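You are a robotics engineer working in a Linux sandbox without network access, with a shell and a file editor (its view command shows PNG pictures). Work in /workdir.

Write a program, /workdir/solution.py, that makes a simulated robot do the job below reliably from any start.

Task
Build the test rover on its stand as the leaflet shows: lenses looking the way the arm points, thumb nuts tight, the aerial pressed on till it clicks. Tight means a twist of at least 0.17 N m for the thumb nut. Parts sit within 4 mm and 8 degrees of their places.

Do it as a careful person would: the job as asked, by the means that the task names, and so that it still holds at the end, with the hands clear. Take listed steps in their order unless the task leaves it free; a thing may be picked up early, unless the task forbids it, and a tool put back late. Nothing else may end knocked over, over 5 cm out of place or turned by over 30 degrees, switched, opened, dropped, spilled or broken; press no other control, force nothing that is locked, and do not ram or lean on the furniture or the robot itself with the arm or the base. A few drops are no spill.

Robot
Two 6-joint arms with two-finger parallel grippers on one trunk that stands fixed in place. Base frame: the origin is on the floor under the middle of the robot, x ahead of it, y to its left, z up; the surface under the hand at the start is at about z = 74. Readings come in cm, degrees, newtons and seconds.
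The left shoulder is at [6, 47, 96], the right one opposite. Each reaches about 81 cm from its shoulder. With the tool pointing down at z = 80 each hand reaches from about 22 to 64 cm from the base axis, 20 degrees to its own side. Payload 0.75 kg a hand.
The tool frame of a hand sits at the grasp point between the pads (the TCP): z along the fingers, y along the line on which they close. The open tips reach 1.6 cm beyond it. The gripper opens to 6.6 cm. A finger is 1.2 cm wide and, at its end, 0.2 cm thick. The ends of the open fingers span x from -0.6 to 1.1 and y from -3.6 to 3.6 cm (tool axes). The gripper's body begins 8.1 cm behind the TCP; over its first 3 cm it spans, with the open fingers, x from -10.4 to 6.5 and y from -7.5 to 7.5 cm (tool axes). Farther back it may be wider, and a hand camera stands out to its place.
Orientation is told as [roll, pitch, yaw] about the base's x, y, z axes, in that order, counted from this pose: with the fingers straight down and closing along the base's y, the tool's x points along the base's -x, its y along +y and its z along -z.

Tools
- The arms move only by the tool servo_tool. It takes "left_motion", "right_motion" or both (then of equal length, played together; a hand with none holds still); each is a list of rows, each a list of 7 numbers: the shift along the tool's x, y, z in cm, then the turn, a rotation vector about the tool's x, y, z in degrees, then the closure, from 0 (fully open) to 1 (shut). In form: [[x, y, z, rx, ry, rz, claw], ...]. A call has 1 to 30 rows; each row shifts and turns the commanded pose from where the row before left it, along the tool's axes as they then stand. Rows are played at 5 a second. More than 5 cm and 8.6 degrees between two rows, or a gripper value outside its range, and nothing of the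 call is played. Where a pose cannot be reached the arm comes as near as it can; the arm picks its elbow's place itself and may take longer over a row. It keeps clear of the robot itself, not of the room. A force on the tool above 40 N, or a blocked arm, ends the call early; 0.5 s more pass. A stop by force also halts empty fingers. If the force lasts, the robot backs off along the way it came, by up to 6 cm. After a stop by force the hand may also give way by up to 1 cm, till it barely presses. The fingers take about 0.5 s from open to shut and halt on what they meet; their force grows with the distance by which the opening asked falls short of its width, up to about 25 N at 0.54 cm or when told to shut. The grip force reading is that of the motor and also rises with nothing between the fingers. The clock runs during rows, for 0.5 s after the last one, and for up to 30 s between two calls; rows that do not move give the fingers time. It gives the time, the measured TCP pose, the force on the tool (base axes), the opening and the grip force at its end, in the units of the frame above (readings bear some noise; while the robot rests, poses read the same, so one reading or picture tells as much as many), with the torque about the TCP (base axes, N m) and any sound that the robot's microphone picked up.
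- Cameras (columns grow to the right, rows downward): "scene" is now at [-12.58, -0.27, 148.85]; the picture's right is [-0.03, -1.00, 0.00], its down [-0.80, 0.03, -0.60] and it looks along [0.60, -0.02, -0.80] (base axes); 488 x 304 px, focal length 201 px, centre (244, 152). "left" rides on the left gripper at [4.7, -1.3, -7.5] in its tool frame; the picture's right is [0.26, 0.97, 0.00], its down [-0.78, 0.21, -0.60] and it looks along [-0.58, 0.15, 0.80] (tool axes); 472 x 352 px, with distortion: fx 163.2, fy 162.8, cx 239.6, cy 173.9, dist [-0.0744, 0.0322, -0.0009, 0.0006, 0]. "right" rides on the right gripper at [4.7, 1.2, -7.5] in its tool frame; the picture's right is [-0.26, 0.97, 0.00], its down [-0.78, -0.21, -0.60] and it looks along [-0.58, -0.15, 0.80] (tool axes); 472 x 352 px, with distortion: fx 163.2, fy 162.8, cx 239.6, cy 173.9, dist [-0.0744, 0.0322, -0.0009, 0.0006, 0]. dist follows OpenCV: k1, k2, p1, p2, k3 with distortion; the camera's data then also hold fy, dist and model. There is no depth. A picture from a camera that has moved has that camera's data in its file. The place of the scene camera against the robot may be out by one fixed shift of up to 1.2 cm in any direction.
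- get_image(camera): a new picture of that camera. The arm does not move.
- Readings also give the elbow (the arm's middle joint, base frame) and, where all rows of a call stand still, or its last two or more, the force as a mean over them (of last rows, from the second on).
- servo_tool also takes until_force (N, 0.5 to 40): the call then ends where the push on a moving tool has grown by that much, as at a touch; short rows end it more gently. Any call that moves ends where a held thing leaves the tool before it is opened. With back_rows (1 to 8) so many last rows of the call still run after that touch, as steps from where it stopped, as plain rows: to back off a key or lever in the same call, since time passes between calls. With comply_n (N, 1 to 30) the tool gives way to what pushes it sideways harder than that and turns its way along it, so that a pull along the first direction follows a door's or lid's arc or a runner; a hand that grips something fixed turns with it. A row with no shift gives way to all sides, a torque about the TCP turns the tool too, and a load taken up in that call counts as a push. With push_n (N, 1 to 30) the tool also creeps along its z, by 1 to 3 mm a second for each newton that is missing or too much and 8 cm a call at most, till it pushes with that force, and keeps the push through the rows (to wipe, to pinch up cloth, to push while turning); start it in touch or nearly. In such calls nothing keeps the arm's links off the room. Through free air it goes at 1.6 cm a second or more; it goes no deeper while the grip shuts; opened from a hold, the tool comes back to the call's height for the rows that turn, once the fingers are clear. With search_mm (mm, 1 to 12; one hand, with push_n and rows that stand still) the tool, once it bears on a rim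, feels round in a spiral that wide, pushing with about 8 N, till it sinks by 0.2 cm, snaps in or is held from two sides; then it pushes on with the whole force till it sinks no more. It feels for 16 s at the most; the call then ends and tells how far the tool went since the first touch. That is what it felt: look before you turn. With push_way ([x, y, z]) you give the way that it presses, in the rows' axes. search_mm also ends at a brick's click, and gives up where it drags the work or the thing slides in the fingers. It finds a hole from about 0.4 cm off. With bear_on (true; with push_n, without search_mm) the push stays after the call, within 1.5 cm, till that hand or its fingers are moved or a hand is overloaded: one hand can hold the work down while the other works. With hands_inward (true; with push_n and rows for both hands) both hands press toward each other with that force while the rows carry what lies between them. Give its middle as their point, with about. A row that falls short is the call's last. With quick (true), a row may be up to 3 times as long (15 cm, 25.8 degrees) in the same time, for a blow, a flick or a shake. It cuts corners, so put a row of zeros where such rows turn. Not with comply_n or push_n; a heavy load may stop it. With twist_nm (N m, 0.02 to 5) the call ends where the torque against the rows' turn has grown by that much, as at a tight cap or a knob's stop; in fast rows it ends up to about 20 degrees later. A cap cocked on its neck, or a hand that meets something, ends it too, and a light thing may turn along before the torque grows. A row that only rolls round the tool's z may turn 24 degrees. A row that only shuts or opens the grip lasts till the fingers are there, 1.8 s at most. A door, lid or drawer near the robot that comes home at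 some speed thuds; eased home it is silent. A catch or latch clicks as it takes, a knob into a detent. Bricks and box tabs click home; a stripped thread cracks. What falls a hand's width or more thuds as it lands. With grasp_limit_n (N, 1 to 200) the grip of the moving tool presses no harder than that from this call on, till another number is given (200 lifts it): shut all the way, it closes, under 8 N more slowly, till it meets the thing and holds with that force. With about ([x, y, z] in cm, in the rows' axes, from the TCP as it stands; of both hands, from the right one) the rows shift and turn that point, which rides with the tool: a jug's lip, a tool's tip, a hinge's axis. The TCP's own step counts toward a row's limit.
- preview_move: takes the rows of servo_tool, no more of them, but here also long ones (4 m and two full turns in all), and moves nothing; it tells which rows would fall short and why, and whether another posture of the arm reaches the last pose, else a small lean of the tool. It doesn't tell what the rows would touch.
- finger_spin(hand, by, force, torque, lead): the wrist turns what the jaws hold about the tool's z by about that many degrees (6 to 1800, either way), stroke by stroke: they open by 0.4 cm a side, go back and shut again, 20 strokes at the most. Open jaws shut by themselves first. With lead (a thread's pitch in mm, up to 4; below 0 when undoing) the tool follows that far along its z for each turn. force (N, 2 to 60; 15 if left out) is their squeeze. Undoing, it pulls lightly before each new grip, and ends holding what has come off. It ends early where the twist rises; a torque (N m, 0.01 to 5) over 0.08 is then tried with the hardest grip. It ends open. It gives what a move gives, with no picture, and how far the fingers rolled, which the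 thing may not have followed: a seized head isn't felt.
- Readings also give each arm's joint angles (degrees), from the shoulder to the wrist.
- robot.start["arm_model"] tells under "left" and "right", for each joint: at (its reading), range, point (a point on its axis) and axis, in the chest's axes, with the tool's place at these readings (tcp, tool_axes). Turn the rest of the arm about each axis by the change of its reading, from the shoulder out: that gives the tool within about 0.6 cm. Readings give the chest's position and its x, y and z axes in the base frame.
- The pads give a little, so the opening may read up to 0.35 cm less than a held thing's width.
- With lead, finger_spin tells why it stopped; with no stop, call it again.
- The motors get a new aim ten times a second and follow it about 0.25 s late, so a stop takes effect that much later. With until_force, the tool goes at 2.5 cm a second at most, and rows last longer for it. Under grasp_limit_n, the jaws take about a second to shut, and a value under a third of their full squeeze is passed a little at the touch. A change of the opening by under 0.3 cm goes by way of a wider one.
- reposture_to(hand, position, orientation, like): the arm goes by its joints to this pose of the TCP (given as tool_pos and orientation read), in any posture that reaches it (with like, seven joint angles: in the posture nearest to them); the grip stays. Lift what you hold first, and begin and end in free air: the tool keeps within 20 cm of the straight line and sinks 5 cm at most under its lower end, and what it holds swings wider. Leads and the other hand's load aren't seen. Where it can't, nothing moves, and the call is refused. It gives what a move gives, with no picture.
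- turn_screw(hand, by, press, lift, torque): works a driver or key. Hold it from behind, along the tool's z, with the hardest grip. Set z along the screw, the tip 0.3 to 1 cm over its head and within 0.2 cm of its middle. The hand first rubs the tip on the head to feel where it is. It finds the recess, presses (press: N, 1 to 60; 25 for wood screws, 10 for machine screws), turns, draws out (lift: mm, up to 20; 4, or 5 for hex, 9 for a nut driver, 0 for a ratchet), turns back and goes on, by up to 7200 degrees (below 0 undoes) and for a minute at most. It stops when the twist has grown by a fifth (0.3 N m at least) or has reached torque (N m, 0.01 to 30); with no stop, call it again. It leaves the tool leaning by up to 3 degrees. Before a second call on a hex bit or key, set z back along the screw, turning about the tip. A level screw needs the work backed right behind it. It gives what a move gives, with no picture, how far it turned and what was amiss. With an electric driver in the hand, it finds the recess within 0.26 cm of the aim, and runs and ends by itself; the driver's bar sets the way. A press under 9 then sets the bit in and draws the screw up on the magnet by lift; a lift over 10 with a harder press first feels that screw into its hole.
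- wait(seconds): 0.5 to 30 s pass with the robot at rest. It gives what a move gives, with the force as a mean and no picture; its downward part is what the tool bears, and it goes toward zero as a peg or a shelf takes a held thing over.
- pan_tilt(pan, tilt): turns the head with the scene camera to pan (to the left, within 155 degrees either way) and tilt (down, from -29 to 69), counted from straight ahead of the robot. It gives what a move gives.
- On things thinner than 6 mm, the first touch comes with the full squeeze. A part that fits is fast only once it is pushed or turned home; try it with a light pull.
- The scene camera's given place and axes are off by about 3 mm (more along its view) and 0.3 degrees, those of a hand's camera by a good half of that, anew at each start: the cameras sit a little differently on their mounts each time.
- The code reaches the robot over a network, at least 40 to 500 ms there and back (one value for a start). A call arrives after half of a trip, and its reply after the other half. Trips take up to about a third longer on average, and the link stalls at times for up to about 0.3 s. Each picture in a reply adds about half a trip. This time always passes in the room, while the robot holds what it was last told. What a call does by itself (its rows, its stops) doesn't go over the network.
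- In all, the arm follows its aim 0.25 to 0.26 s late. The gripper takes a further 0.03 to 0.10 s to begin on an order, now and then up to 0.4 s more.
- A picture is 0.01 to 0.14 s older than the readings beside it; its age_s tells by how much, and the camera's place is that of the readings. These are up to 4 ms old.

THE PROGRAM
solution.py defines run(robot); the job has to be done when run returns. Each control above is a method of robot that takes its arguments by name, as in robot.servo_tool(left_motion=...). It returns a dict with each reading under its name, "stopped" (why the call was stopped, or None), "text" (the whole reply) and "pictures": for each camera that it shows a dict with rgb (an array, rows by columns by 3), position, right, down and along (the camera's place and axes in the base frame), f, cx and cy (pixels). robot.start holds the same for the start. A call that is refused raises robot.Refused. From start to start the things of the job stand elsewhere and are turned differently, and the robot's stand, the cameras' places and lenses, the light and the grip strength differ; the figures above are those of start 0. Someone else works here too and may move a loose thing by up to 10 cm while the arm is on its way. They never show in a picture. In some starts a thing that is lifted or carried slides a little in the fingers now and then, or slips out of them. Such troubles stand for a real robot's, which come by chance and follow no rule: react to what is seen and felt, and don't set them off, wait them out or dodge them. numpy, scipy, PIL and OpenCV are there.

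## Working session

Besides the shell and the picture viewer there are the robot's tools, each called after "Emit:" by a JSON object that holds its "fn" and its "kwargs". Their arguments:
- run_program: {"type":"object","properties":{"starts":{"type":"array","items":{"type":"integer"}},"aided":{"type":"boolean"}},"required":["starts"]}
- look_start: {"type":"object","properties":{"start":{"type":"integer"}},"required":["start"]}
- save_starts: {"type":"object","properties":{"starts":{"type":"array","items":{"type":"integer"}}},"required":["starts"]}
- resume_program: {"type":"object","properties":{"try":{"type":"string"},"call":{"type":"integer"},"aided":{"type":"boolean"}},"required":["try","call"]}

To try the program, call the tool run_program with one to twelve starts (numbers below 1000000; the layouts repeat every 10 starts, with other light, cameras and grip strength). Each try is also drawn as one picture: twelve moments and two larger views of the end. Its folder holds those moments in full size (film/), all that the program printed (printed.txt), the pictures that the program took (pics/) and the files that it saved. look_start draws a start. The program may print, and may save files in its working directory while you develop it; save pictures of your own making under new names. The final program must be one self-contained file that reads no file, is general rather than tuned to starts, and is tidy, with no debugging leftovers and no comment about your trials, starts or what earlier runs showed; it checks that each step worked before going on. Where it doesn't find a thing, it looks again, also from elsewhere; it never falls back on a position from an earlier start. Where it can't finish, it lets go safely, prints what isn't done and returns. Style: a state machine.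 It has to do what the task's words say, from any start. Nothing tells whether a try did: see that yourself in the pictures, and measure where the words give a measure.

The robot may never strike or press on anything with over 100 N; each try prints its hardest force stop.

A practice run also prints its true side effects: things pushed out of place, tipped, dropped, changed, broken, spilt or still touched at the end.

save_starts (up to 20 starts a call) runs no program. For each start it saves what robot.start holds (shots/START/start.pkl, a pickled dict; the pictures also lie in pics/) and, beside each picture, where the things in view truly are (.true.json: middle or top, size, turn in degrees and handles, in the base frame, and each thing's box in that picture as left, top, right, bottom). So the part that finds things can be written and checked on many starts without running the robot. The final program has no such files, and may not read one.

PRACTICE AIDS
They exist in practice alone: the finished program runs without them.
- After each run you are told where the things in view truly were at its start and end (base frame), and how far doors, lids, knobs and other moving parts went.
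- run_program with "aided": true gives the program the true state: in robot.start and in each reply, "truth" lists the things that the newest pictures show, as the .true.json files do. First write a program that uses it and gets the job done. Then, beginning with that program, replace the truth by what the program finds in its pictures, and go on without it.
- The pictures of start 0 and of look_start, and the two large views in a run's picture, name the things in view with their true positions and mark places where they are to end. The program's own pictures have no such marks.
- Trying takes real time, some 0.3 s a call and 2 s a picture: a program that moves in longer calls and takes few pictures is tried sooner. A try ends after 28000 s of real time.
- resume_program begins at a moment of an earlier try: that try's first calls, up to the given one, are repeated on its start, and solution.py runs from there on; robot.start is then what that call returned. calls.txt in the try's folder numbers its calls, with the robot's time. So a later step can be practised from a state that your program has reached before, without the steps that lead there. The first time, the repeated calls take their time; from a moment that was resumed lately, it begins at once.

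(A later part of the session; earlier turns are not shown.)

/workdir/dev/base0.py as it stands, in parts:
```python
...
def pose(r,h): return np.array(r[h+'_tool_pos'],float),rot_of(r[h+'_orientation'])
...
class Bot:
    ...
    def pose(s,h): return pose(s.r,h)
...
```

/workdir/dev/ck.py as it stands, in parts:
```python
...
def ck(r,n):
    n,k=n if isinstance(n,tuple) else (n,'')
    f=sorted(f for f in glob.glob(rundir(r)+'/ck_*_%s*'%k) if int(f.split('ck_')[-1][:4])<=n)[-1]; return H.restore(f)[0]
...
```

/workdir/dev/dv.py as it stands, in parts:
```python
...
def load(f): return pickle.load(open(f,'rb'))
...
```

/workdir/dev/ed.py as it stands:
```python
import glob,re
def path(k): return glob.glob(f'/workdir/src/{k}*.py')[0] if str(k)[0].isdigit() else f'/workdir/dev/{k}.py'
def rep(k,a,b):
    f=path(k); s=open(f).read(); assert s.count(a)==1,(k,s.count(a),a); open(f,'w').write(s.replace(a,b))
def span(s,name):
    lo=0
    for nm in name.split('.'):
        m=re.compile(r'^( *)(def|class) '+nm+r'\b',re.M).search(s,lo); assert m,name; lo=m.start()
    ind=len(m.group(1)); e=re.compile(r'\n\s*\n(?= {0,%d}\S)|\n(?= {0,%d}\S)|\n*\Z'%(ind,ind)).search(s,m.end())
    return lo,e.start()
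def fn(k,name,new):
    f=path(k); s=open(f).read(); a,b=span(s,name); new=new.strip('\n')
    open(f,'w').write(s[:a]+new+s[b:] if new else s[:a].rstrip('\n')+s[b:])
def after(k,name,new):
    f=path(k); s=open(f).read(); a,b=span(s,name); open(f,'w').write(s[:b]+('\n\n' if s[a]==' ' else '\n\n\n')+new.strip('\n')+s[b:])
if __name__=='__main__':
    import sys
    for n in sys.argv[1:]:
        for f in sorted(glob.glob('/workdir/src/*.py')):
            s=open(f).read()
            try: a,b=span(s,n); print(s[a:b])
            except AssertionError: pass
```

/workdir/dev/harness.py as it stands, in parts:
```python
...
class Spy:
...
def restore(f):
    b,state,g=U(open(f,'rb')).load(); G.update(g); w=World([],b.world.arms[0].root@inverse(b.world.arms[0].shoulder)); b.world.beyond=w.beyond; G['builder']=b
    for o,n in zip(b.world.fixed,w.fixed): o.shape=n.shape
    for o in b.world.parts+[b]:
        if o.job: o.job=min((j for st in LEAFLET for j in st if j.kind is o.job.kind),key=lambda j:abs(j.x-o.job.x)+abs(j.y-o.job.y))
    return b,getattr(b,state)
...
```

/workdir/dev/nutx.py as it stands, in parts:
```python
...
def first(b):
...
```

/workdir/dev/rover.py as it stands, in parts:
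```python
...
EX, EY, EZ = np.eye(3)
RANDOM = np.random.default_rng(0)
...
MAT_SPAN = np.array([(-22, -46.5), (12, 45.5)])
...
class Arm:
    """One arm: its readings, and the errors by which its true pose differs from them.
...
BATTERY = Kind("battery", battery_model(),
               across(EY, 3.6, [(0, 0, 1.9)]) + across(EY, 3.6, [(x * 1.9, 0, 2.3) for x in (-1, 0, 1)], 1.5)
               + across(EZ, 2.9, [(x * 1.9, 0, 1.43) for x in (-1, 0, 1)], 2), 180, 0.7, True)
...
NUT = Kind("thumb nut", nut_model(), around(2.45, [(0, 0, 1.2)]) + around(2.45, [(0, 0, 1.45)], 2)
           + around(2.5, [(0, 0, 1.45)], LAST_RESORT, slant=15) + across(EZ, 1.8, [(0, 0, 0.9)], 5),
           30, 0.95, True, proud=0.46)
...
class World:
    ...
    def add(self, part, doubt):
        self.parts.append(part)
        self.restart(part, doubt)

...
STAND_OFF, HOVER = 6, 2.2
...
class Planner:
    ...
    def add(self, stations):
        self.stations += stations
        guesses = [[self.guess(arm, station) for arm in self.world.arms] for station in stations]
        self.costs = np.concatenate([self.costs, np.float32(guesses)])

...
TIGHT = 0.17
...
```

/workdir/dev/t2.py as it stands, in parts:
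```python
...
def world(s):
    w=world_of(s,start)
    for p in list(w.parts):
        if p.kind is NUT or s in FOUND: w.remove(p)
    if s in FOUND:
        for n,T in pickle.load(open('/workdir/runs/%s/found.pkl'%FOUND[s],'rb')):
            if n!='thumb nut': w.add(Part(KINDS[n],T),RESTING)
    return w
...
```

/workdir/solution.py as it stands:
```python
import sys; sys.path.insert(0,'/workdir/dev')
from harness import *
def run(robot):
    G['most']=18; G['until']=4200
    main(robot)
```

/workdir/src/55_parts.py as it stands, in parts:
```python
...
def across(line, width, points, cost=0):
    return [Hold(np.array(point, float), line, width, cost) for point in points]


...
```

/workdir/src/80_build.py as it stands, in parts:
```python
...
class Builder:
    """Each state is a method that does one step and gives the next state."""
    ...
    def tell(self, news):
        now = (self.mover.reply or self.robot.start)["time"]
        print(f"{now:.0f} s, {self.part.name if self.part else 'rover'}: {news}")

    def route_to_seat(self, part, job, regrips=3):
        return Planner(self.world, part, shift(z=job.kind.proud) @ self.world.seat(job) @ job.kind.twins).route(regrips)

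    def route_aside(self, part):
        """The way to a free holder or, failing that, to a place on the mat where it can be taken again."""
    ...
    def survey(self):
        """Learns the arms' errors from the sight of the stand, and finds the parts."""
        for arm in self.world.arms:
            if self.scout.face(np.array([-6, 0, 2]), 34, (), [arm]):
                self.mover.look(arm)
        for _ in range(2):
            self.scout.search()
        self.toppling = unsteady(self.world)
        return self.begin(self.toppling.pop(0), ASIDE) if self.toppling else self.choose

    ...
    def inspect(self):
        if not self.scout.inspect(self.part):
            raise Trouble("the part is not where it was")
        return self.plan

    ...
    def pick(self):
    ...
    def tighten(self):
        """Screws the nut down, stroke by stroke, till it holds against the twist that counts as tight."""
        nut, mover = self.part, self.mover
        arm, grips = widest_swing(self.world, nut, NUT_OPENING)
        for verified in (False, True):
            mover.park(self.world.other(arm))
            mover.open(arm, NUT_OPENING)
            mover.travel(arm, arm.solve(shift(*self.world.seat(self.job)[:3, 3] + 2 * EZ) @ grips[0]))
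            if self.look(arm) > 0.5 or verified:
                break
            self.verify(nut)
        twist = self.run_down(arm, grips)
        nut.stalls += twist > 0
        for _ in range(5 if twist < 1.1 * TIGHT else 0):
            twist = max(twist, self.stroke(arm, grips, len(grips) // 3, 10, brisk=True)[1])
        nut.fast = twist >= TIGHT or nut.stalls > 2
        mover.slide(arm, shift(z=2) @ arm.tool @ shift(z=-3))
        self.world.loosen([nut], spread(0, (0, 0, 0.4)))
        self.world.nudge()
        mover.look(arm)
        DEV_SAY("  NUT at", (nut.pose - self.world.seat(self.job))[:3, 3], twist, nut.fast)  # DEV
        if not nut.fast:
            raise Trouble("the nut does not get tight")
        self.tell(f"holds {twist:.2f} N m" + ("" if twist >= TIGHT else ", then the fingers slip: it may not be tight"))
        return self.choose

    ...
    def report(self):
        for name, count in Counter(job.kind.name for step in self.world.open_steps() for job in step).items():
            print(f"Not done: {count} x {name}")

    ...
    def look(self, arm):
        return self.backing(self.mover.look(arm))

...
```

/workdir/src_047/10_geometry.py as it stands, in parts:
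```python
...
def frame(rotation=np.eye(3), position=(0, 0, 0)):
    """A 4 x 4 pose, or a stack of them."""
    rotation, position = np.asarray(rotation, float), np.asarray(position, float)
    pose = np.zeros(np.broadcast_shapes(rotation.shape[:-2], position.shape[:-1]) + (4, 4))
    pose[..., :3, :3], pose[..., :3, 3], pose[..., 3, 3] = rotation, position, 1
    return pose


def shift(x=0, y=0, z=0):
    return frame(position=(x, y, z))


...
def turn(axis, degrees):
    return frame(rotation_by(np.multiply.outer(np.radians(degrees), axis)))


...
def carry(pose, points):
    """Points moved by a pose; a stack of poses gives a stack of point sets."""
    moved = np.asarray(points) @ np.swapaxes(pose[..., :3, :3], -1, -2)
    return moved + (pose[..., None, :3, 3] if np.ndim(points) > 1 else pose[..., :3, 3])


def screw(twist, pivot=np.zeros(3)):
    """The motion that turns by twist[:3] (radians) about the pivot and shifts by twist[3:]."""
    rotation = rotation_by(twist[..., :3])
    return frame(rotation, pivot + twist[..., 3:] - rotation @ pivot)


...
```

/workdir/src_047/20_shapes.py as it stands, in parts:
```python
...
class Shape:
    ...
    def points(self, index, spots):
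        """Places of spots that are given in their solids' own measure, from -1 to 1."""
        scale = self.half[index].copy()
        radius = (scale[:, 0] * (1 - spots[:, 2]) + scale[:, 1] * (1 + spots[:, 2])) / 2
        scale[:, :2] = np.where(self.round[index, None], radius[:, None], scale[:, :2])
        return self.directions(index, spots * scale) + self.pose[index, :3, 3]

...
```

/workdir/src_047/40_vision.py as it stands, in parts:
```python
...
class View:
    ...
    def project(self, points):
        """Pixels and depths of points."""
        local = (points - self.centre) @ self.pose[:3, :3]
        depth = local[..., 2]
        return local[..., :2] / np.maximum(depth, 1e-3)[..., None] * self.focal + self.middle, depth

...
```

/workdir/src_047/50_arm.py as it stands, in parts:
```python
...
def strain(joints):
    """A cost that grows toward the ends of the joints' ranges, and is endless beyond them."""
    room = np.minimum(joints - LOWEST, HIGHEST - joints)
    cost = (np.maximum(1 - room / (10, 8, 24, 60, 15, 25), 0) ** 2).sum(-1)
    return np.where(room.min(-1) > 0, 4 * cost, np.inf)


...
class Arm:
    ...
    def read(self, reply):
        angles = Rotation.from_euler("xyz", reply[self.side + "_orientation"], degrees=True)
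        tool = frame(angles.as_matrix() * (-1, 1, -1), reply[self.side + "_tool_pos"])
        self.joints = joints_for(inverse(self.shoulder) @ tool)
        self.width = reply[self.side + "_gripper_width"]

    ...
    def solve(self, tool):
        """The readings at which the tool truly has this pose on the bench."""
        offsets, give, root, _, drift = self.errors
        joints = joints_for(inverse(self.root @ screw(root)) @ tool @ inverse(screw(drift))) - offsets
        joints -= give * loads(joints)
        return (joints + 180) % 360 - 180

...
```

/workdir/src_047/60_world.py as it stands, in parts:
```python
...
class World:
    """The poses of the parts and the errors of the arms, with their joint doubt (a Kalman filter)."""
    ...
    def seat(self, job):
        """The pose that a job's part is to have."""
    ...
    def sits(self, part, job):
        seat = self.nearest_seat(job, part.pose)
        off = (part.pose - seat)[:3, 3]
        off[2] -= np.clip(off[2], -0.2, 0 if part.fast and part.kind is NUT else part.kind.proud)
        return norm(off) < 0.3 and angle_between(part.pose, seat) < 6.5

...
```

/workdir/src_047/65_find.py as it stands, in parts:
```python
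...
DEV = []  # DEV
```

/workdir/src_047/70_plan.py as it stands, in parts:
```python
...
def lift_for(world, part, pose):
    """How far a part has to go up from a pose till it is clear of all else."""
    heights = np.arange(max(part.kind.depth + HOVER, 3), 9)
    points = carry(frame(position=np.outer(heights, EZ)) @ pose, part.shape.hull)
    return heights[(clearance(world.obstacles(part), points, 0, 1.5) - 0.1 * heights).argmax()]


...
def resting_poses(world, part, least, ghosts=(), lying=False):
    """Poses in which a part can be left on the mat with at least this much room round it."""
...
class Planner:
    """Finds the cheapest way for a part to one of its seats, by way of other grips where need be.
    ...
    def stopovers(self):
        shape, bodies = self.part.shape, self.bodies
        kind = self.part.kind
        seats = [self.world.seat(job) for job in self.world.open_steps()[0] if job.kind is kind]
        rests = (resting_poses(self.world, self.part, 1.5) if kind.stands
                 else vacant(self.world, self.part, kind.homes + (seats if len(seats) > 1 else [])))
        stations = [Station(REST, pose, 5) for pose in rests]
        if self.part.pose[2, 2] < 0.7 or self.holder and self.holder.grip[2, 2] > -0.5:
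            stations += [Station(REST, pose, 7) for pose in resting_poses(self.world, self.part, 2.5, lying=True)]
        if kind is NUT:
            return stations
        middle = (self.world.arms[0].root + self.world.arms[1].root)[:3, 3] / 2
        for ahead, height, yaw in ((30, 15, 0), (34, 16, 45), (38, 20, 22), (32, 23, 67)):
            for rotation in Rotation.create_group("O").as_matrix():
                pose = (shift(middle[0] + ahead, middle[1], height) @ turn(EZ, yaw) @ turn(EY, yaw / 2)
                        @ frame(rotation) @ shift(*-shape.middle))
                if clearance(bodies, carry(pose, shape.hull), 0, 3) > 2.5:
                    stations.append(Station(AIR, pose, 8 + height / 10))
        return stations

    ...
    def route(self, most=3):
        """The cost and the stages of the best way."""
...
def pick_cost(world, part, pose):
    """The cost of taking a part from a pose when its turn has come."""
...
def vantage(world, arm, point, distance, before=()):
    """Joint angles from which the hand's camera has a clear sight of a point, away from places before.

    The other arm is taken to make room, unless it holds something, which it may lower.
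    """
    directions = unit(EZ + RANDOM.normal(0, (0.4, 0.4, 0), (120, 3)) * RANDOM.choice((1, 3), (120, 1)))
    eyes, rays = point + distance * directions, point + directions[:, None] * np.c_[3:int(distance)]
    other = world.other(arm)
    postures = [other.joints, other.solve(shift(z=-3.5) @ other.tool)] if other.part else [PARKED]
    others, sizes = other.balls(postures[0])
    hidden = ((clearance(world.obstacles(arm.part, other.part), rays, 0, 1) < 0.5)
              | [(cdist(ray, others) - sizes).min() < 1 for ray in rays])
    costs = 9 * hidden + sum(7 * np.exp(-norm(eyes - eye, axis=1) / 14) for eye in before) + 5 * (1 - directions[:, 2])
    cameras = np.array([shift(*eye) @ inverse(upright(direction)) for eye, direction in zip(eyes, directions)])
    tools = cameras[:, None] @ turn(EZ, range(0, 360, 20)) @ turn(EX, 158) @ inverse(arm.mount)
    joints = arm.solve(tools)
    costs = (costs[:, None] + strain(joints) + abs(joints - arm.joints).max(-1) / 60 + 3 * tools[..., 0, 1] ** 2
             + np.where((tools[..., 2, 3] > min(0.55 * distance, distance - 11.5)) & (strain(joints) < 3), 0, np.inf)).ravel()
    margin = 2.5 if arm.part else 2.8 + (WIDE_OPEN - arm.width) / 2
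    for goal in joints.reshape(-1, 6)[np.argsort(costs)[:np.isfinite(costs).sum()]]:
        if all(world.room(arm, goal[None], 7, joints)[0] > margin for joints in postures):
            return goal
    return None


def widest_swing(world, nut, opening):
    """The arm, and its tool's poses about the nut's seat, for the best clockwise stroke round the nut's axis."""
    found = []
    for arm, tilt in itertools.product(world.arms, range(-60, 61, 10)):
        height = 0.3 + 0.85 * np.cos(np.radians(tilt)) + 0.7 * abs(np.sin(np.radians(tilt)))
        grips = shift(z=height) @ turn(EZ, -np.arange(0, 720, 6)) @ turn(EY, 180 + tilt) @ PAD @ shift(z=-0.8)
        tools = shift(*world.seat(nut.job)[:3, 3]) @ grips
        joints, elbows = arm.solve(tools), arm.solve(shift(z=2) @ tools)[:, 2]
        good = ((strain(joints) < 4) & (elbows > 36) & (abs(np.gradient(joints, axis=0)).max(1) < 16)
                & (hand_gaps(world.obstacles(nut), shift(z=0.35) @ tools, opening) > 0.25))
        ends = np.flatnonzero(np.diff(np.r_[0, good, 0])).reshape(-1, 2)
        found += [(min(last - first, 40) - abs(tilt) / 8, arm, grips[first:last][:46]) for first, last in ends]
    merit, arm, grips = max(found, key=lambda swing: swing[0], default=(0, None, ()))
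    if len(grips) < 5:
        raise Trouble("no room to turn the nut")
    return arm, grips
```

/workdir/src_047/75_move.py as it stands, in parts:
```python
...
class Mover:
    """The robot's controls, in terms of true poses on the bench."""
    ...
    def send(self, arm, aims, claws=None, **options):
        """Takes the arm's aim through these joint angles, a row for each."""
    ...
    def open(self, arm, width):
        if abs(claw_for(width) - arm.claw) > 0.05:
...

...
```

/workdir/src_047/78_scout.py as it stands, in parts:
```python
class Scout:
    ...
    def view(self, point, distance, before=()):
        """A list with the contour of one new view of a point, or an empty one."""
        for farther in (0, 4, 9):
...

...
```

```bash
cd /workdir/dev; cat > e_.py <<'E'
from ed import *
rep('80','''        nut.fast = twist >= TIGHT or nut.stalls > 2
''','')
rep('80','''        mover.look(arm)
        DEV_SAY("  NUT at"''','''        mover.look(arm)
        nut.fast = (twist >= TIGHT or nut.stalls > 2) and (nut.pose - self.world.seat(self.job))[2, 3] < 0.3
        DEV_SAY("  NUT at"''')
rep('70','    merit, arm, grips = max(found','    _, arm, grips = max(found')
rep('70','''        shape, bodies = self.part.shape, self.bodies
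        kind = self.part.kind
''','''        shape, kind, bodies = self.part.shape, self.part.kind, self.bodies
''')
E
./py e_.py; ./py build.py; cat build.py; python3 build.py final; cd ..; wc solution.py; sed -n 1,32p solution.py; grep -n "#" solution.py | cut -c1-170; awk 'length>120{n++} length>130{m++} END{print n,m}' solution.py; grep -n "DEV\|open(\|print(" solution.py | grep -v "mover.open\|self.open"; python3 - <<'E'
import ast,re,collections
s=open('/workdir/solution.py').read(); t=ast.parse(s)
c=collections.Counter(re.findall(r'\w+',s))
names=set()
for n in ast.walk(t):
    if isinstance(n,(ast.FunctionDef,ast.ClassDef)): names.add(n.name)
    if isinstance(n,ast.Name) and isinstance(n.ctx,ast.Store): names.add(n.id)
    if isinstance(n,ast.Attribute) and isinstance(n.ctx,ast.Store): names.add(n.attr)
    if isinstance(n,ast.alias): names.add(n.asname or n.name)
print('once',[n for n in names if c[n]==1])
for f in ast.walk(t):
    if isinstance(f,ast.FunctionDef):
        st={n.id for n in ast.walk(f) if isinstance(n,ast.Name) and isinstance(n.ctx,ast.Store)}|{a.arg for a in f.args.args}
        ld={n.id for n in ast.walk(f) if isinstance(n,ast.Name) and isinstance(n.ctx,ast.Load)}
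        u=st-ld-{'_','self'}
        if u: print(f.name,u)
at={n.attr for n in ast.walk(t) if isinstance(n,ast.Attribute) and isinstance(n.ctx,ast.Store)}-{n.attr for n in ast.walk(t) if isinstance(n,ast.Attribute) and isinstance(n.ctx,ast.Load)}
print(at)
E
```

```text
import glob,sys,re,os
s=''.join(open(f).read() for f in sorted(glob.glob('/workdir/src/[0-9]*.py')))
if open('/workdir/dev/rover.py').read()!=s:
    t='/workdir/dev/.r%d'%os.getpid(); open(t,'w').write(s); os.replace(t,'/workdir/dev/rover.py')
if __name__=='__main__' and 'final' in sys.argv:
    open('/workdir/solution.py','w').write(''.join(l for l in s.splitlines(True) if '# DEV' not in l))
  2692  16328 136636 solution.py
"""Builds the test rover on its stand.

Every thing on the bench is described by boxes and rods. Pictures are matched against these
models, which places the cameras and the parts in the frame of the bench (origin on the mat under
the middle of the stand). A state machine takes the leaflet's steps in their order: it finds the
part, plans grips and regrips, picks, fits and checks it. Lengths are in cm, angles in degrees.
"""
import os

os.environ.setdefault("OPENBLAS_NUM_THREADS", "1")

import itertools
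import re
from collections import Counter, namedtuple
from functools import cached_property

import cv2
import numpy as np
from scipy.linalg import block_diag
from scipy.ndimage import distance_transform_edt
from scipy.optimize import linear_sum_assignment
from scipy.spatial import ConvexHull
from scipy.spatial.distance import cdist
from scipy.spatial.transform import Rotation

cv2.setNumThreads(1)

# ---------------------------------------------------------------- geometry

EX, EY, EZ = np.eye(3)
RANDOM = np.random.default_rng(0)
norm = np.linalg.norm
28:# ---------------------------------------------------------------- geometry
112:# ---------------------------------------------------------------- solids
117:# Edges farther out than this, which are those of the table, are not looked for.
119:# A box has its half sizes in `half`; a rod has its lower radius, upper radius and half length.
369:# ---------------------------------------------------------------- models of the bench and the parts
505:# ---------------------------------------------------------------- pictures
507:# Corners of the convex pieces of a finger in the tool's frame; y counts out from its inner face.
759:# ---------------------------------------------------------------- the arms
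767:# A joint stays this far behind its aim for friction, and by so much for each N m of weight.
770:# A joint pulls with so many N m for each degree that it is off its aim.
921:# ---------------------------------------------------------------- the parts and the leaflet's steps
923:# A place where two fingers can hold a part: its middle, the line of closing, its width and a cost.
927:# The cost of a hold with the very tips, for where there is no room for any other.
1030:# A part's place: the kind of part that it goes onto (none for the stand), and its pose on that.
1044:# ---------------------------------------------------------------- what the robot believes
1055:    # What is tried where a picture fits badly: more doubt of the arm, a shove of the stand or of the mat; its price.
1261:# ---------------------------------------------------------------- finding things
1263:# For each paint, as logarithms against the mat: brightness, red less green, yellow less blue;
1264:# then the scatter of the brightness, and that of the colour along and across its own hue.
1313:        # White that faces the light is washed out to the mat's own hue.
1319:        # Slate is what black looks like where it faces the light.
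1552:# ---------------------------------------------------------------- planning
1557:# One hand takes the part with this grip and opening, and brings it to the station.
1856:# ---------------------------------------------------------------- moving
2110:    # Places on the bench to look at, and from how far.
2207:# ---------------------------------------------------------------- the state machine
2212:# What a part is taken for.
2237:    # ---- bookkeeping
2289:    # ---- states
2528:    # ---- handling
24 4
2008:    def open(self, arm, width):
2246:        print(f"{now:.0f} s, {self.part.name if self.part else 'rover'}: {news}")
2302:        print("The stand was not found.")
2526:            print(f"Not done: {count} x {name}")
once ['edge_solids', 'edge_spots']
{'edge_solids', 'edge_spots'}
```

```bash
cd /workdir/src; grep -n -B7 -A3 "edge_solids" 20_shapes.py; for f in [0-9]*.py; do awk -v f=${f:0:2} 'length>120 && !/# DEV/{print f":"NR":"$0}' $f; done; grep -n -A1 "# DEV" [0-7]*.py | cut -c1-120
```

```text
162-                  for v in (first - second, second - first, first + second)]
163-        flush = ((np.maximum(*beside[:2]) == self.paint[index]) & (np.minimum(*beside[:2]) == UNKNOWN)
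164-                 & (beside[0] != beside[1]))
165-        keep = np.where(beside[2] == UNKNOWN, ~flush,
166-                        (beside[0] == UNKNOWN) | (beside[1] == UNKNOWN))
167-        keep &= abs(points).max(1) < KNOWN_SPAN
168-        self.edges, self.tangents, self.lines = points[keep], along[keep], line[keep]
169:        self.edge_solids, self.edge_spots = index[keep], spots[keep]
170-        counts = np.where(self.round, 2 * self.half[:, 2] / step + 0.3, 0).astype(int)
171-        self.flank_solids = np.repeat(np.arange(len(counts)), counts)
172-        self.flank_heights = np.concatenate([(2 * np.arange(n) + 1 - n) / max(n, 1) for n in counts])
--
178-        local, half = carry(inverse(self.pose), eye)[index], self.half[index]
179-        slope = (half[:, 1] - half[:, 0]) / (2 * half[:, 2])
180-        ratio = (half[:, :2].mean(1) + slope * local[:, 2]) / (norm(local[:, :2], axis=1) + 1e-9)
181-        around = np.arctan2(local[:, 1], local[:, 0]) + side * np.arccos(np.clip(ratio, -1, 1))
182-        spots = np.c_[np.cos(around), np.sin(around), np.tile(self.flank_heights, 2)]
183-        along = self.directions(index, unit(np.c_[spots[:, :2] * slope[:, None], 0 * slope + 1]))
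184-        seen = abs(ratio) < 1
185:        self.dev = np.r_[self.edge_solids, index[seen]], np.vstack([self.edge_spots, spots[seen]])  # DEV
186-        return (np.vstack([self.edges, self.points(index, spots)[seen]]),
187-                np.vstack([self.tangents, along[seen]]),
188-                np.r_[self.lines, (-2 * index - 1 - (side > 0))[seen]])
55:73:           around(2.15, [(0, -3.9, 1.1)]) + across(EY, 2.15, [(0, -3.9, 1.55)], 2.5) + across(EZ, 2.7, [(0, -4.1, 0.5)], 2)
55:104:            around(1.55, [(0, 0, 1.1)]) + around(0.4, [(0, 0, 4.5)], 6, 30), 30, 0.65, homes=[shift(-17, -8)], proud=0.25)
60:175:        parts = [body for body, count in zip(first.bodies, np.bincount(first.owner)) if count > 8 and body in self.slots]
65:98:        own, ground = np.unique(paints), self.view.centre[:2] - self.rays[..., :2] * (self.view.centre[2] - 2) / self.rays[..., 2:]
65:100:        odd = np.array([cv2.erode(np.uint8(near & (self.depth > 0) & (self.gains(paint, pixels) > 0.6)), np.ones((2, 2)))
65:113:        lying[manner > 0.8] = screw(RANDOM.normal((0, 0, 0, 0, 0, 4), (0.5, 0.5, 0, 0, 0, 3), (count, 6))[manner > 0.8]) @ lying[manner > 0.8]
65:114:        poses = frame(position=np.outer(RANDOM.random(count) < 0.3, -EZ)) @ turn(EZ, RANDOM.uniform(0, 360, count)) @ lying
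65:115:        spots, rays = (poses @ np.c_[spots, np.ones(count)][..., None])[:, :3, 0], self.rays[rows[chosen], columns[chosen]]
65:194:    middle, *tones = cv2.remap(view.tones, np.float32([view.project(carry(pose, ring))[0]]), None, cv2.INTER_LINEAR)[0, :, 0]
65:238:        found.append(sighting._replace(score=credit * sighting.backing * sighting.score * rests, sure=sighting.sure and rests))
70:38:    beds = turn(EZ, np.arange(0, 360 / len(part.kind.twins) if bed[2, 2] == 1 else 360, 45)) @ shift(*-carry(bed, shape.middle)[:2]) @ bed
70:41:        spots = frame(position=[(x, y + d, 0) for x in range(-20, 10 if abs(y) > 26 else 3, 2) for d in (-2, 0, 2)]) @ bed
70:44:        room = np.minimum(room, 3 * np.minimum(points[..., :2] - MAT_SPAN[0], MAT_SPAN[1] - points[..., :2]).min((1, 2)))
70:105:            for back, up, play in ((0, 0, 0), (0, 0, 1), (STAND_OFF, 0, 1), (0, 1, 0), (2, 0, 1), (4, 0, 1), (0, 0.5, 0)):
70:160:                found += [(index, side, grip) for grip in live[np.sort(np.unique(spots[live], return_index=True)[1])[:4]]]
70:281:             + np.where((tools[..., 2, 3] > min(0.55 * distance, distance - 11.5)) & (strain(joints) < 3), 0, np.inf)).ravel()
78:49:        views = [view for x, y, distance in self.ROUND for view in self.view(RANDOM.normal((x, y, 1), (0.2, 1.5, 0)), distance)]
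78:82:                if sighting and sighting.sure and sighting.backing > (0.73 if near else 0.8 + (sighting.pose[2, 2] < 0.9)):
80:54:                found.append(Planner(self.world, part, resting_poses(self.world, part, room, ghosts), ghosts).route(regrips))
80:178:        tools = frame(position=np.linspace(lift_for(self.world, self.part, self.part.pose) * EZ, (depth + HOVER) * EZ)) @ arm.tool
80:228:        if not self.scout.inspect(nut) or nut.pushes >= 8 or pick_cost(self.world, nut, nut.pose) < 8 + 1.5 * nut.pushes:
80:415:        """Takes a part that has entered its hole to the bottom, shaking it where it binds. Tells whether it is there."""
80:449:        if (part.misses or not self.world.sits(part, part.job)) and not (self.scout.inspect(part) and self.world.sits(part, part.job)):
80:466:        A plain stroke tries a twist that the fingers can bring at their squeeze, a brisk one that which counts as tight.
20_shapes.py:185:        self.dev = np.r_[self.edge_solids, index[seen]], np.vstack([self.edge_spots, spots[seen]])  # D
20_shapes.py-186-        return (np.vstack([self.edges, self.points(index, spots)[seen]]),
--
40_vision.py:126:        self.dev = [np.concatenate([b.dev[k] for b in bodies])[keep] for k in (0, 1)] if hasattr(bodies
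40_vision.py-127-        self.steps = np.arange(-reach, reach + 0.1, 0.5)
--
65_find.py:216:    DEV.append((backing, odds, gain, tally[1]))  # DEV
65_find.py-217-    points, normals, _ = kind.shape.faces
--
65_find.py:293:DEV = []  # DEV
--
75_move.py:53:            DEV_SAY("REFUSED", aim, __import__("sys").exc_info()[1])  # DEV
75_move.py-54-            if arm.part and not self.world.other(arm).parked:
```

```bash
cd /workdir/dev; cat > e_.py <<'E'
from ed import *
rep('20','index[keep], spots[keep]\n','index[keep], spots[keep]  # DEV\n')
rep('55',''' + across(EZ, 2.7, [(0, -4.1, 0.5)], 2)
''','''
           + across(EZ, 2.7, [(0, -4.1, 0.5)], 2)
''')
rep('55','30, 0.65, homes=[shift(-17, -8)]','30, 0.65,\n            homes=[shift(-17, -8)]')
rep('60','np.bincount(first.owner)) if count > 8','np.bincount(first.owner))\n                 if count > 8')
rep('65','own, ground = np.unique(paints), self.view.centre','own = np.unique(paints)\n        ground = self.view.centre')
rep('65','> 0.6)), np.ones((2, 2)))','> 0.6)),\n                                  np.ones((2, 2)))')
rep('65','lying[manner > 0.8] = screw(RANDOM.normal((0, 0, 0, 0, 0, 4), (0.5, 0.5, 0, 0, 0, 3), (count, 6))[manner > 0.8]) @','leanings = RANDOM.normal((0, 0, 0, 0, 0, 4), (0.5, 0.5, 0, 0, 0, 3), (count, 6))\n        lying[manner > 0.8] = screw(leanings[manner > 0.8]) @')
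rep('65','poses = frame(position=np.outer(RANDOM.random(count) < 0.3, -EZ)) @ turn','floors = frame(position=np.outer(RANDOM.random(count) < 0.3, -EZ))\n        poses = floors @ turn')
rep('65','spots, rays = (poses @ np.c_[spots, np.ones(count)][..., None])[:, :3, 0], self','spots = (poses @ np.c_[spots, np.ones(count)][..., None])[:, :3, 0]\n        rays = self')
rep('65','middle, *tones = cv2.remap(view.tones, np.float32([view.project(carry(pose, ring))[0]]), None','pixels = np.float32([view.project(carry(pose, ring))[0]])\n    middle, *tones = cv2.remap(view.tones, pixels, None')
rep('65','sighting.score * rests, sure=','sighting.score * rests,\n                                       sure=')
rep('70','beds = turn(EZ, np.arange(0, 360 / len(part.kind.twins) if bed[2, 2] == 1 else 360, 45)) @','yaws = np.arange(0, 360 / len(part.kind.twins) if bed[2, 2] == 1 else 360, 45)\n    beds = turn(EZ, yaws) @')
rep('70','spots = frame(position=[(x, y + d, 0) for x in range(-20, 10 if abs(y) > 26 else 3, 2) for d in (-2, 0, 2)]) @ bed','places = [(x, y + d, 0) for x in range(-20, 10 if abs(y) > 26 else 3, 2) for d in (-2, 0, 2)]\n        spots = frame(position=places) @ bed')
rep('70','room = np.minimum(room, 3 * np.minimum(points[..., :2] - MAT_SPAN[0], MAT_SPAN[1] - points[..., :2]).min((1, 2)))','margins = np.minimum(points[..., :2] - MAT_SPAN[0], MAT_SPAN[1] - points[..., :2]).min((1, 2))\n        room = np.minimum(room, 3 * margins)')
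rep('70','(0, 1, 0), (2, 0, 1), (4, 0, 1), (0, 0.5, 0)):','(0, 1, 0),\n                                   (2, 0, 1), (4, 0, 1), (0, 0.5, 0)):')
rep('70','found += [(index, side, grip) for grip in live[np.sort(np.unique(spots[live], return_index=True)[1])[:4]]]','firsts = np.sort(np.unique(spots[live], return_index=True)[1])\n                found += [(index, side, grip) for grip in live[firsts[:4]]]')
rep('70','''    costs = (costs[:, None] + strain(joints) +''','''    usable = (tools[..., 2, 3] > min(0.55 * distance, distance - 11.5)) & (strain(joints) < 3)
    costs = (costs[:, None] + strain(joints) +''')
rep('70','np.where((tools[..., 2, 3] > min(0.55 * distance, distance - 11.5)) & (strain(joints) < 3), 0, np.inf)','np.where(usable, 0, np.inf)')
rep('78','in self.ROUND for view in','in self.ROUND\n                 for view in')
rep('78','''                if sighting and sighting.sure and sighting.backing > (0.73 if near else 0.8 + (sighting.pose[2, 2] < 0.9)):
''','''                if (sighting and sighting.sure and sighting.backing > (0.73 if near else 0.8)
                        and (near or sighting.pose[2, 2] > 0.9)):
''')
rep('80','found.append(Planner(self.world, part, resting_poses(self.world, part, room, ghosts), ghosts).route(regrips))','rests = resting_poses(self.world, part, room, ghosts)\n                found.append(Planner(self.world, part, rests, ghosts).route(regrips))')
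rep('80','tools = frame(position=np.linspace(lift_for(self.world, self.part, self.part.pose) * EZ, (depth + HOVER) * EZ)) @ arm.tool','heights = np.linspace(lift_for(self.world, self.part, self.part.pose), depth + HOVER)\n        tools = frame(position=np.outer(heights, EZ)) @ arm.tool')
rep('80','if not self.scout.inspect(nut) or nut.pushes >= 8 or pick_cost(self.world, nut, nut.pose) < 8 + 1.5 * nut.pushes:','if (not self.scout.inspect(nut) or nut.pushes >= 8\n                or pick_cost(self.world, nut, nut.pose) < 8 + 1.5 * nut.pushes):')
rep('80','Takes a part that has entered its hole to the bottom, shaking it where it binds. Tells whether it is there.','Takes a part on down its hole, shaking it where it binds. Tells whether it has reached the bottom.')
rep('80','''        if (part.misses or not self.world.sits(part, part.job)) and not (self.scout.inspect(part) and self.world.sits(part, part.job)):
''','''        if not part.misses and self.world.sits(part, part.job):
            return
        if not (self.scout.inspect(part) and self.world.sits(part, part.job)):
''')
rep('80','A plain stroke tries a twist that the fingers can bring at their squeeze, a brisk one that which counts as tight.','A plain stroke tries the twist that the fingers can bring at their squeeze, a brisk one what counts as tight.')
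E
./py e_.py; ./py build.py; ./py ed.py Evidence.guesses 2>/dev/null | head -0; sed -n 92,125p ../src/65_find.py; sed -n 190,204p ../src/65_find.py; cat sv.py | head -30; python3 build.py final; awk 'length>120' ../solution.py
```

```text
        return (gains[:, :60].mean(1) - 0.8 * np.maximum(gains[:, 60:], 0).mean(1)) * areas[nearest]

    def seeds(self, kind, count):
        """Poses in which a part would show its paints at pixels that nothing explains yet."""
        shape, pixels = kind.shape, tuple(np.indices(self.depth.shape))
        points, _, paints = shape.faces
        own = np.unique(paints)
        ground = self.view.centre[:2] - self.rays[..., :2] * (self.view.centre[2] - 2) / self.rays[..., 2:]
        near = within(TABLE_SPAN, ground) & (self.rays[..., 2] < -0.3)
        odd = np.array([cv2.erode(np.uint8(near & (self.depth > 0) & (self.gains(paint, pixels) > 0.6)),
                                  np.ones((2, 2)))
                        for paint in own])
        if not odd.any():
            return np.zeros((0, 4, 4))
        blobs = cv2.connectedComponents(odd.reshape(-1, odd.shape[2]))[1][odd.reshape(-1, odd.shape[2]) > 0]
        paint, rows, columns = np.nonzero(odd)
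        weights = np.bincount(blobs)[blobs] ** -0.3 * self.gains(own[paint], (rows, columns)) ** 2
        weights /= np.bincount(paint, weights)[paint]
        chosen = RANDOM.choice(len(blobs), count, p=weights / weights.sum())
        spots = np.array([RANDOM.choice(points[paints == each], count) for each in own])[paint[chosen], range(count)]
        beds, chances = shape.beds
        lying, manner = beds[RANDOM.choice(len(beds), count, p=chances)], RANDOM.random(count)
        lying[manner < 0.3] = shift(z=-shape.low[2])
        leanings = RANDOM.normal((0, 0, 0, 0, 0, 4), (0.5, 0.5, 0, 0, 0, 3), (count, 6))
        lying[manner > 0.8] = screw(leanings[manner > 0.8]) @ lying[manner > 0.8]
        floors = frame(position=np.outer(RANDOM.random(count) < 0.3, -EZ))
        poses = floors @ turn(EZ, RANDOM.uniform(0, 360, count)) @ lying
        spots = (poses @ np.c_[spots, np.ones(count)][..., None])[:, :3, 0]
        rays = self.rays[rows[chosen], columns[chosen]]
        return frame(position=self.view.centre - spots + rays * (spots - self.view.centre)[:, 2:] / rays[:, 2:]) @ poses


def within(span, points):
    return ((points[..., :2] > span[0]) & (points[..., :2] < span[1])).all(-1)
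        if abs(lowest - levels.max()) < 0.7 and np.mean(levels == levels.max()) > 0.5:
            return shift(z=levels.max() - lowest) @ flat
    return None


def bore_seen(view, pose):
    """From -1 to 1, how well a dark spot shows where a nut's bore would. Its outline is much alike from all sides."""
    facing = unit(view.centre - pose[:3, 3]) @ pose[:3, 2]
    ring = np.vstack([np.zeros(3), 0.58 * turn(EZ, range(0, 360, 45))[:, :3, 0]]) + 1.8 * (facing > 0) * EZ
    pixels = np.float32([view.project(carry(pose, ring))[0]])
    middle, *tones = cv2.remap(view.tones, pixels, None, cv2.INTER_LINEAR)[0, :, 0]
    return np.clip((sorted(tones)[2] - middle) / 0.05 - 0.4, -1, 1) * np.interp(abs(facing), (0.35, 0.7), (0, 1))


def examine(kind, pose, doubt, evidence):
# sv.py run... : replays the first sweep
from ck import *
import time
def sv(r):
    run=rundir(r); s=int(run.split('start')[-1]); t0=time.time(); views=[]
    for i in range(3,17):
        v,parts=pic(run,i)
        if parts: break
        views.append(v)
    w=ck(r,120).world
    ev=[Evidence(v,w.obstacles()[:8]) for v in views]; Bi=inverse(H.bench_of(s)); T=H.truth_of(s); out=[]
    for kind in Scout.BY_SIZE:
        for _ in range(sum(j.kind is kind for st in LEAFLET for j in st)):
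            g=sight(kind,ev)
            if not g: out.append(kind.name[-4:]+':-'); break
            p=Part(kind,g.pose); c=[norm(carry(Bi,np.array(t['centre']))-p.centre) for t in T if H.K.get(t['name']) is kind]
            out.append('%s:%d%s%s'%(kind.name[-4:].strip(),100*g.backing,'' if g.sure else '?',('' if min(c)<1 else '/%.0f'%min(c)) if c else str(p.centre[:2].round().astype(int))))
            if not g.sure: break
            for e in ev: e.cover(p)
    print(s,' '.join(out),'%ds'%(time.time()-t0),flush=True)
for r in sys.argv[1:]: sv(r)
```

```bash
cd /workdir/dev; (timeout 200 ./py sv.py 047_start203 | cut -c1-400) & cat > t4.py <<'E'
from ck import *
import harness as H, importlib.util, pickle
b=ck('047_start204',(400,'plan')); w=b.world
p=next(p for p in w.loose if p.kind is BATTERY)
print(len(resting_poses(w,p,2)), b.route_aside(p)[0], vantage(w,w.arms[0],np.array([0,0,5.]),24))
b=ck('047_start201',(929,'plan')); print(b.route_to_seat(b.part,b.job)[0]); b.tell('hello')
d=pickle.load(open('/workdir/runs/044_start160/p060.pkl','rb'))
class Fake:
    Refused=KeyError
    def __init__(s): s.start=None; s.n=0
    def __getattr__(s,k):
        def f(**a):
            r=dict(s.rep); r['pictures']={'right':d['pic'],'left':d['pic']}; r['stopped']=None; r['text']=''; r['right_grasp_force']=22
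            if 'twist_nm' in a:
                s.n+=1
                if s.n>3: r['stopped']='stopped in row 3 (right hand): the torque grew by the amount asked'
            return r
        return f
fk=Fake(); H.G['robot']=H.Spy(fk)
b,_=H.restore('/workdir/runs/044_start160/ck_0179_tighten.pkl'); fk.rep=b.mover.reply; b.part.stalls=0
def rd(s,r): s.joints=s.aim; s.width=2.4
Arm.read=rd
Mover.approach=lambda s,a,t:s.send(a,[a.solve(t[-1])])
os.chdir('/workdir/tmp')
try: print(b.tighten())
except Trouble as t: print('T',t)
b.part.pose[2,3]-=0.5; World.observe=lambda *a:None; b.look=lambda a:1
print(b.tighten())
b,_=H.restore('/workdir/runs/044_start160/ck_0141_pick.pkl'); b.look=lambda a:1; print(b.pick())
s=pickle.load(open('/workdir/shots/0/start.pkl','rb')); print(s['time'])
E
./py t4.py 2>&1 | grep -v stroke | cut -c1-200 | tail -20; wait; cd ..; python3 -c "
import solution,pickle
class R: start=pickle.load(open('shots/0/start.pkl','rb'))
b=solution.Builder(R); b.tell('x'); b.report()"
```

```text
[223 312s 4s] STOPPED stopped in row 3 (right hand): the torque grew by the amount asked
[228 312s 4s] STOPPED stopped in row 3 (right hand): the torque grew by the amount asked
[231 312s 4s]     look 61 right 0.66 cam 0.1 0.02 0.94/50 moved [-0.    0.   -0.    0.   -0.01 -0.01] 
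[231 312s 4s]   NUT at [-0.    0.02  0.51] 0.17 False
T the nut does not get tight
[234 312s 4s]     travel right [  26   43   57   -6   81 -163] dq [ 0.18 -0.7   0.    0.01 -0.24 -0.25]
[238 312s 4s] STOPPED stopped in row 3 (right hand): the torque grew by the amount asked
[243 312s 4s] STOPPED stopped in row 3 (right hand): the torque grew by the amount asked
[248 312s 5s] STOPPED stopped in row 3 (right hand): the torque grew by the amount asked
[253 312s 5s] STOPPED stopped in row 3 (right hand): the torque grew by the amount asked
[258 312s 5s] STOPPED stopped in row 3 (right hand): the torque grew by the amount asked
[263 312s 5s] STOPPED stopped in row 3 (right hand): the torque grew by the amount asked
[268 312s 5s] STOPPED stopped in row 3 (right hand): the torque grew by the amount asked
[273 312s 5s] STOPPED stopped in row 3 (right hand): the torque grew by the amount asked
[276 312s 5s]   NUT at [-0.    0.02  0.01] 0.17 True
312 s, thumb nut: holds 0.17 N m
<bound method Builder.choose of <rover.Builder object at 0x7fb1fb4d1bd0>>
[143 312s 5s]     travel right [ 8 51 60 26 63 97] dq [-0.2  -2.06  0.01  0.39 -0.28  0.25]
<bound method Builder.plan of <rover.Builder object at 0x7fb1fb5683e0>>
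0.0
203 ssis:91 deck:96 wing:68 wing:66 leg:86 leg:78 leg:87 leg:89 leg:83 leg:81 tery:91 uter:88 arm:89 dish:93 mast:66 rial:94[-17  -8] head:87 nut:94[ 11 -11] nut:92[-24   8] 59s
0 s, rover: x
Not done: 1 x chassis
Not done: 6 x wheel leg
Not done: 1 x battery
Not done: 1 x computer
Not done: 1 x coring arm
Not done: 1 x deck
Not done: 2 x thumb nut
Not done: 2 x solar wing
Not done: 1 x mast
Not done: 1 x red aerial
Not done: 1 x dish
Not done: 1 x camera head
```

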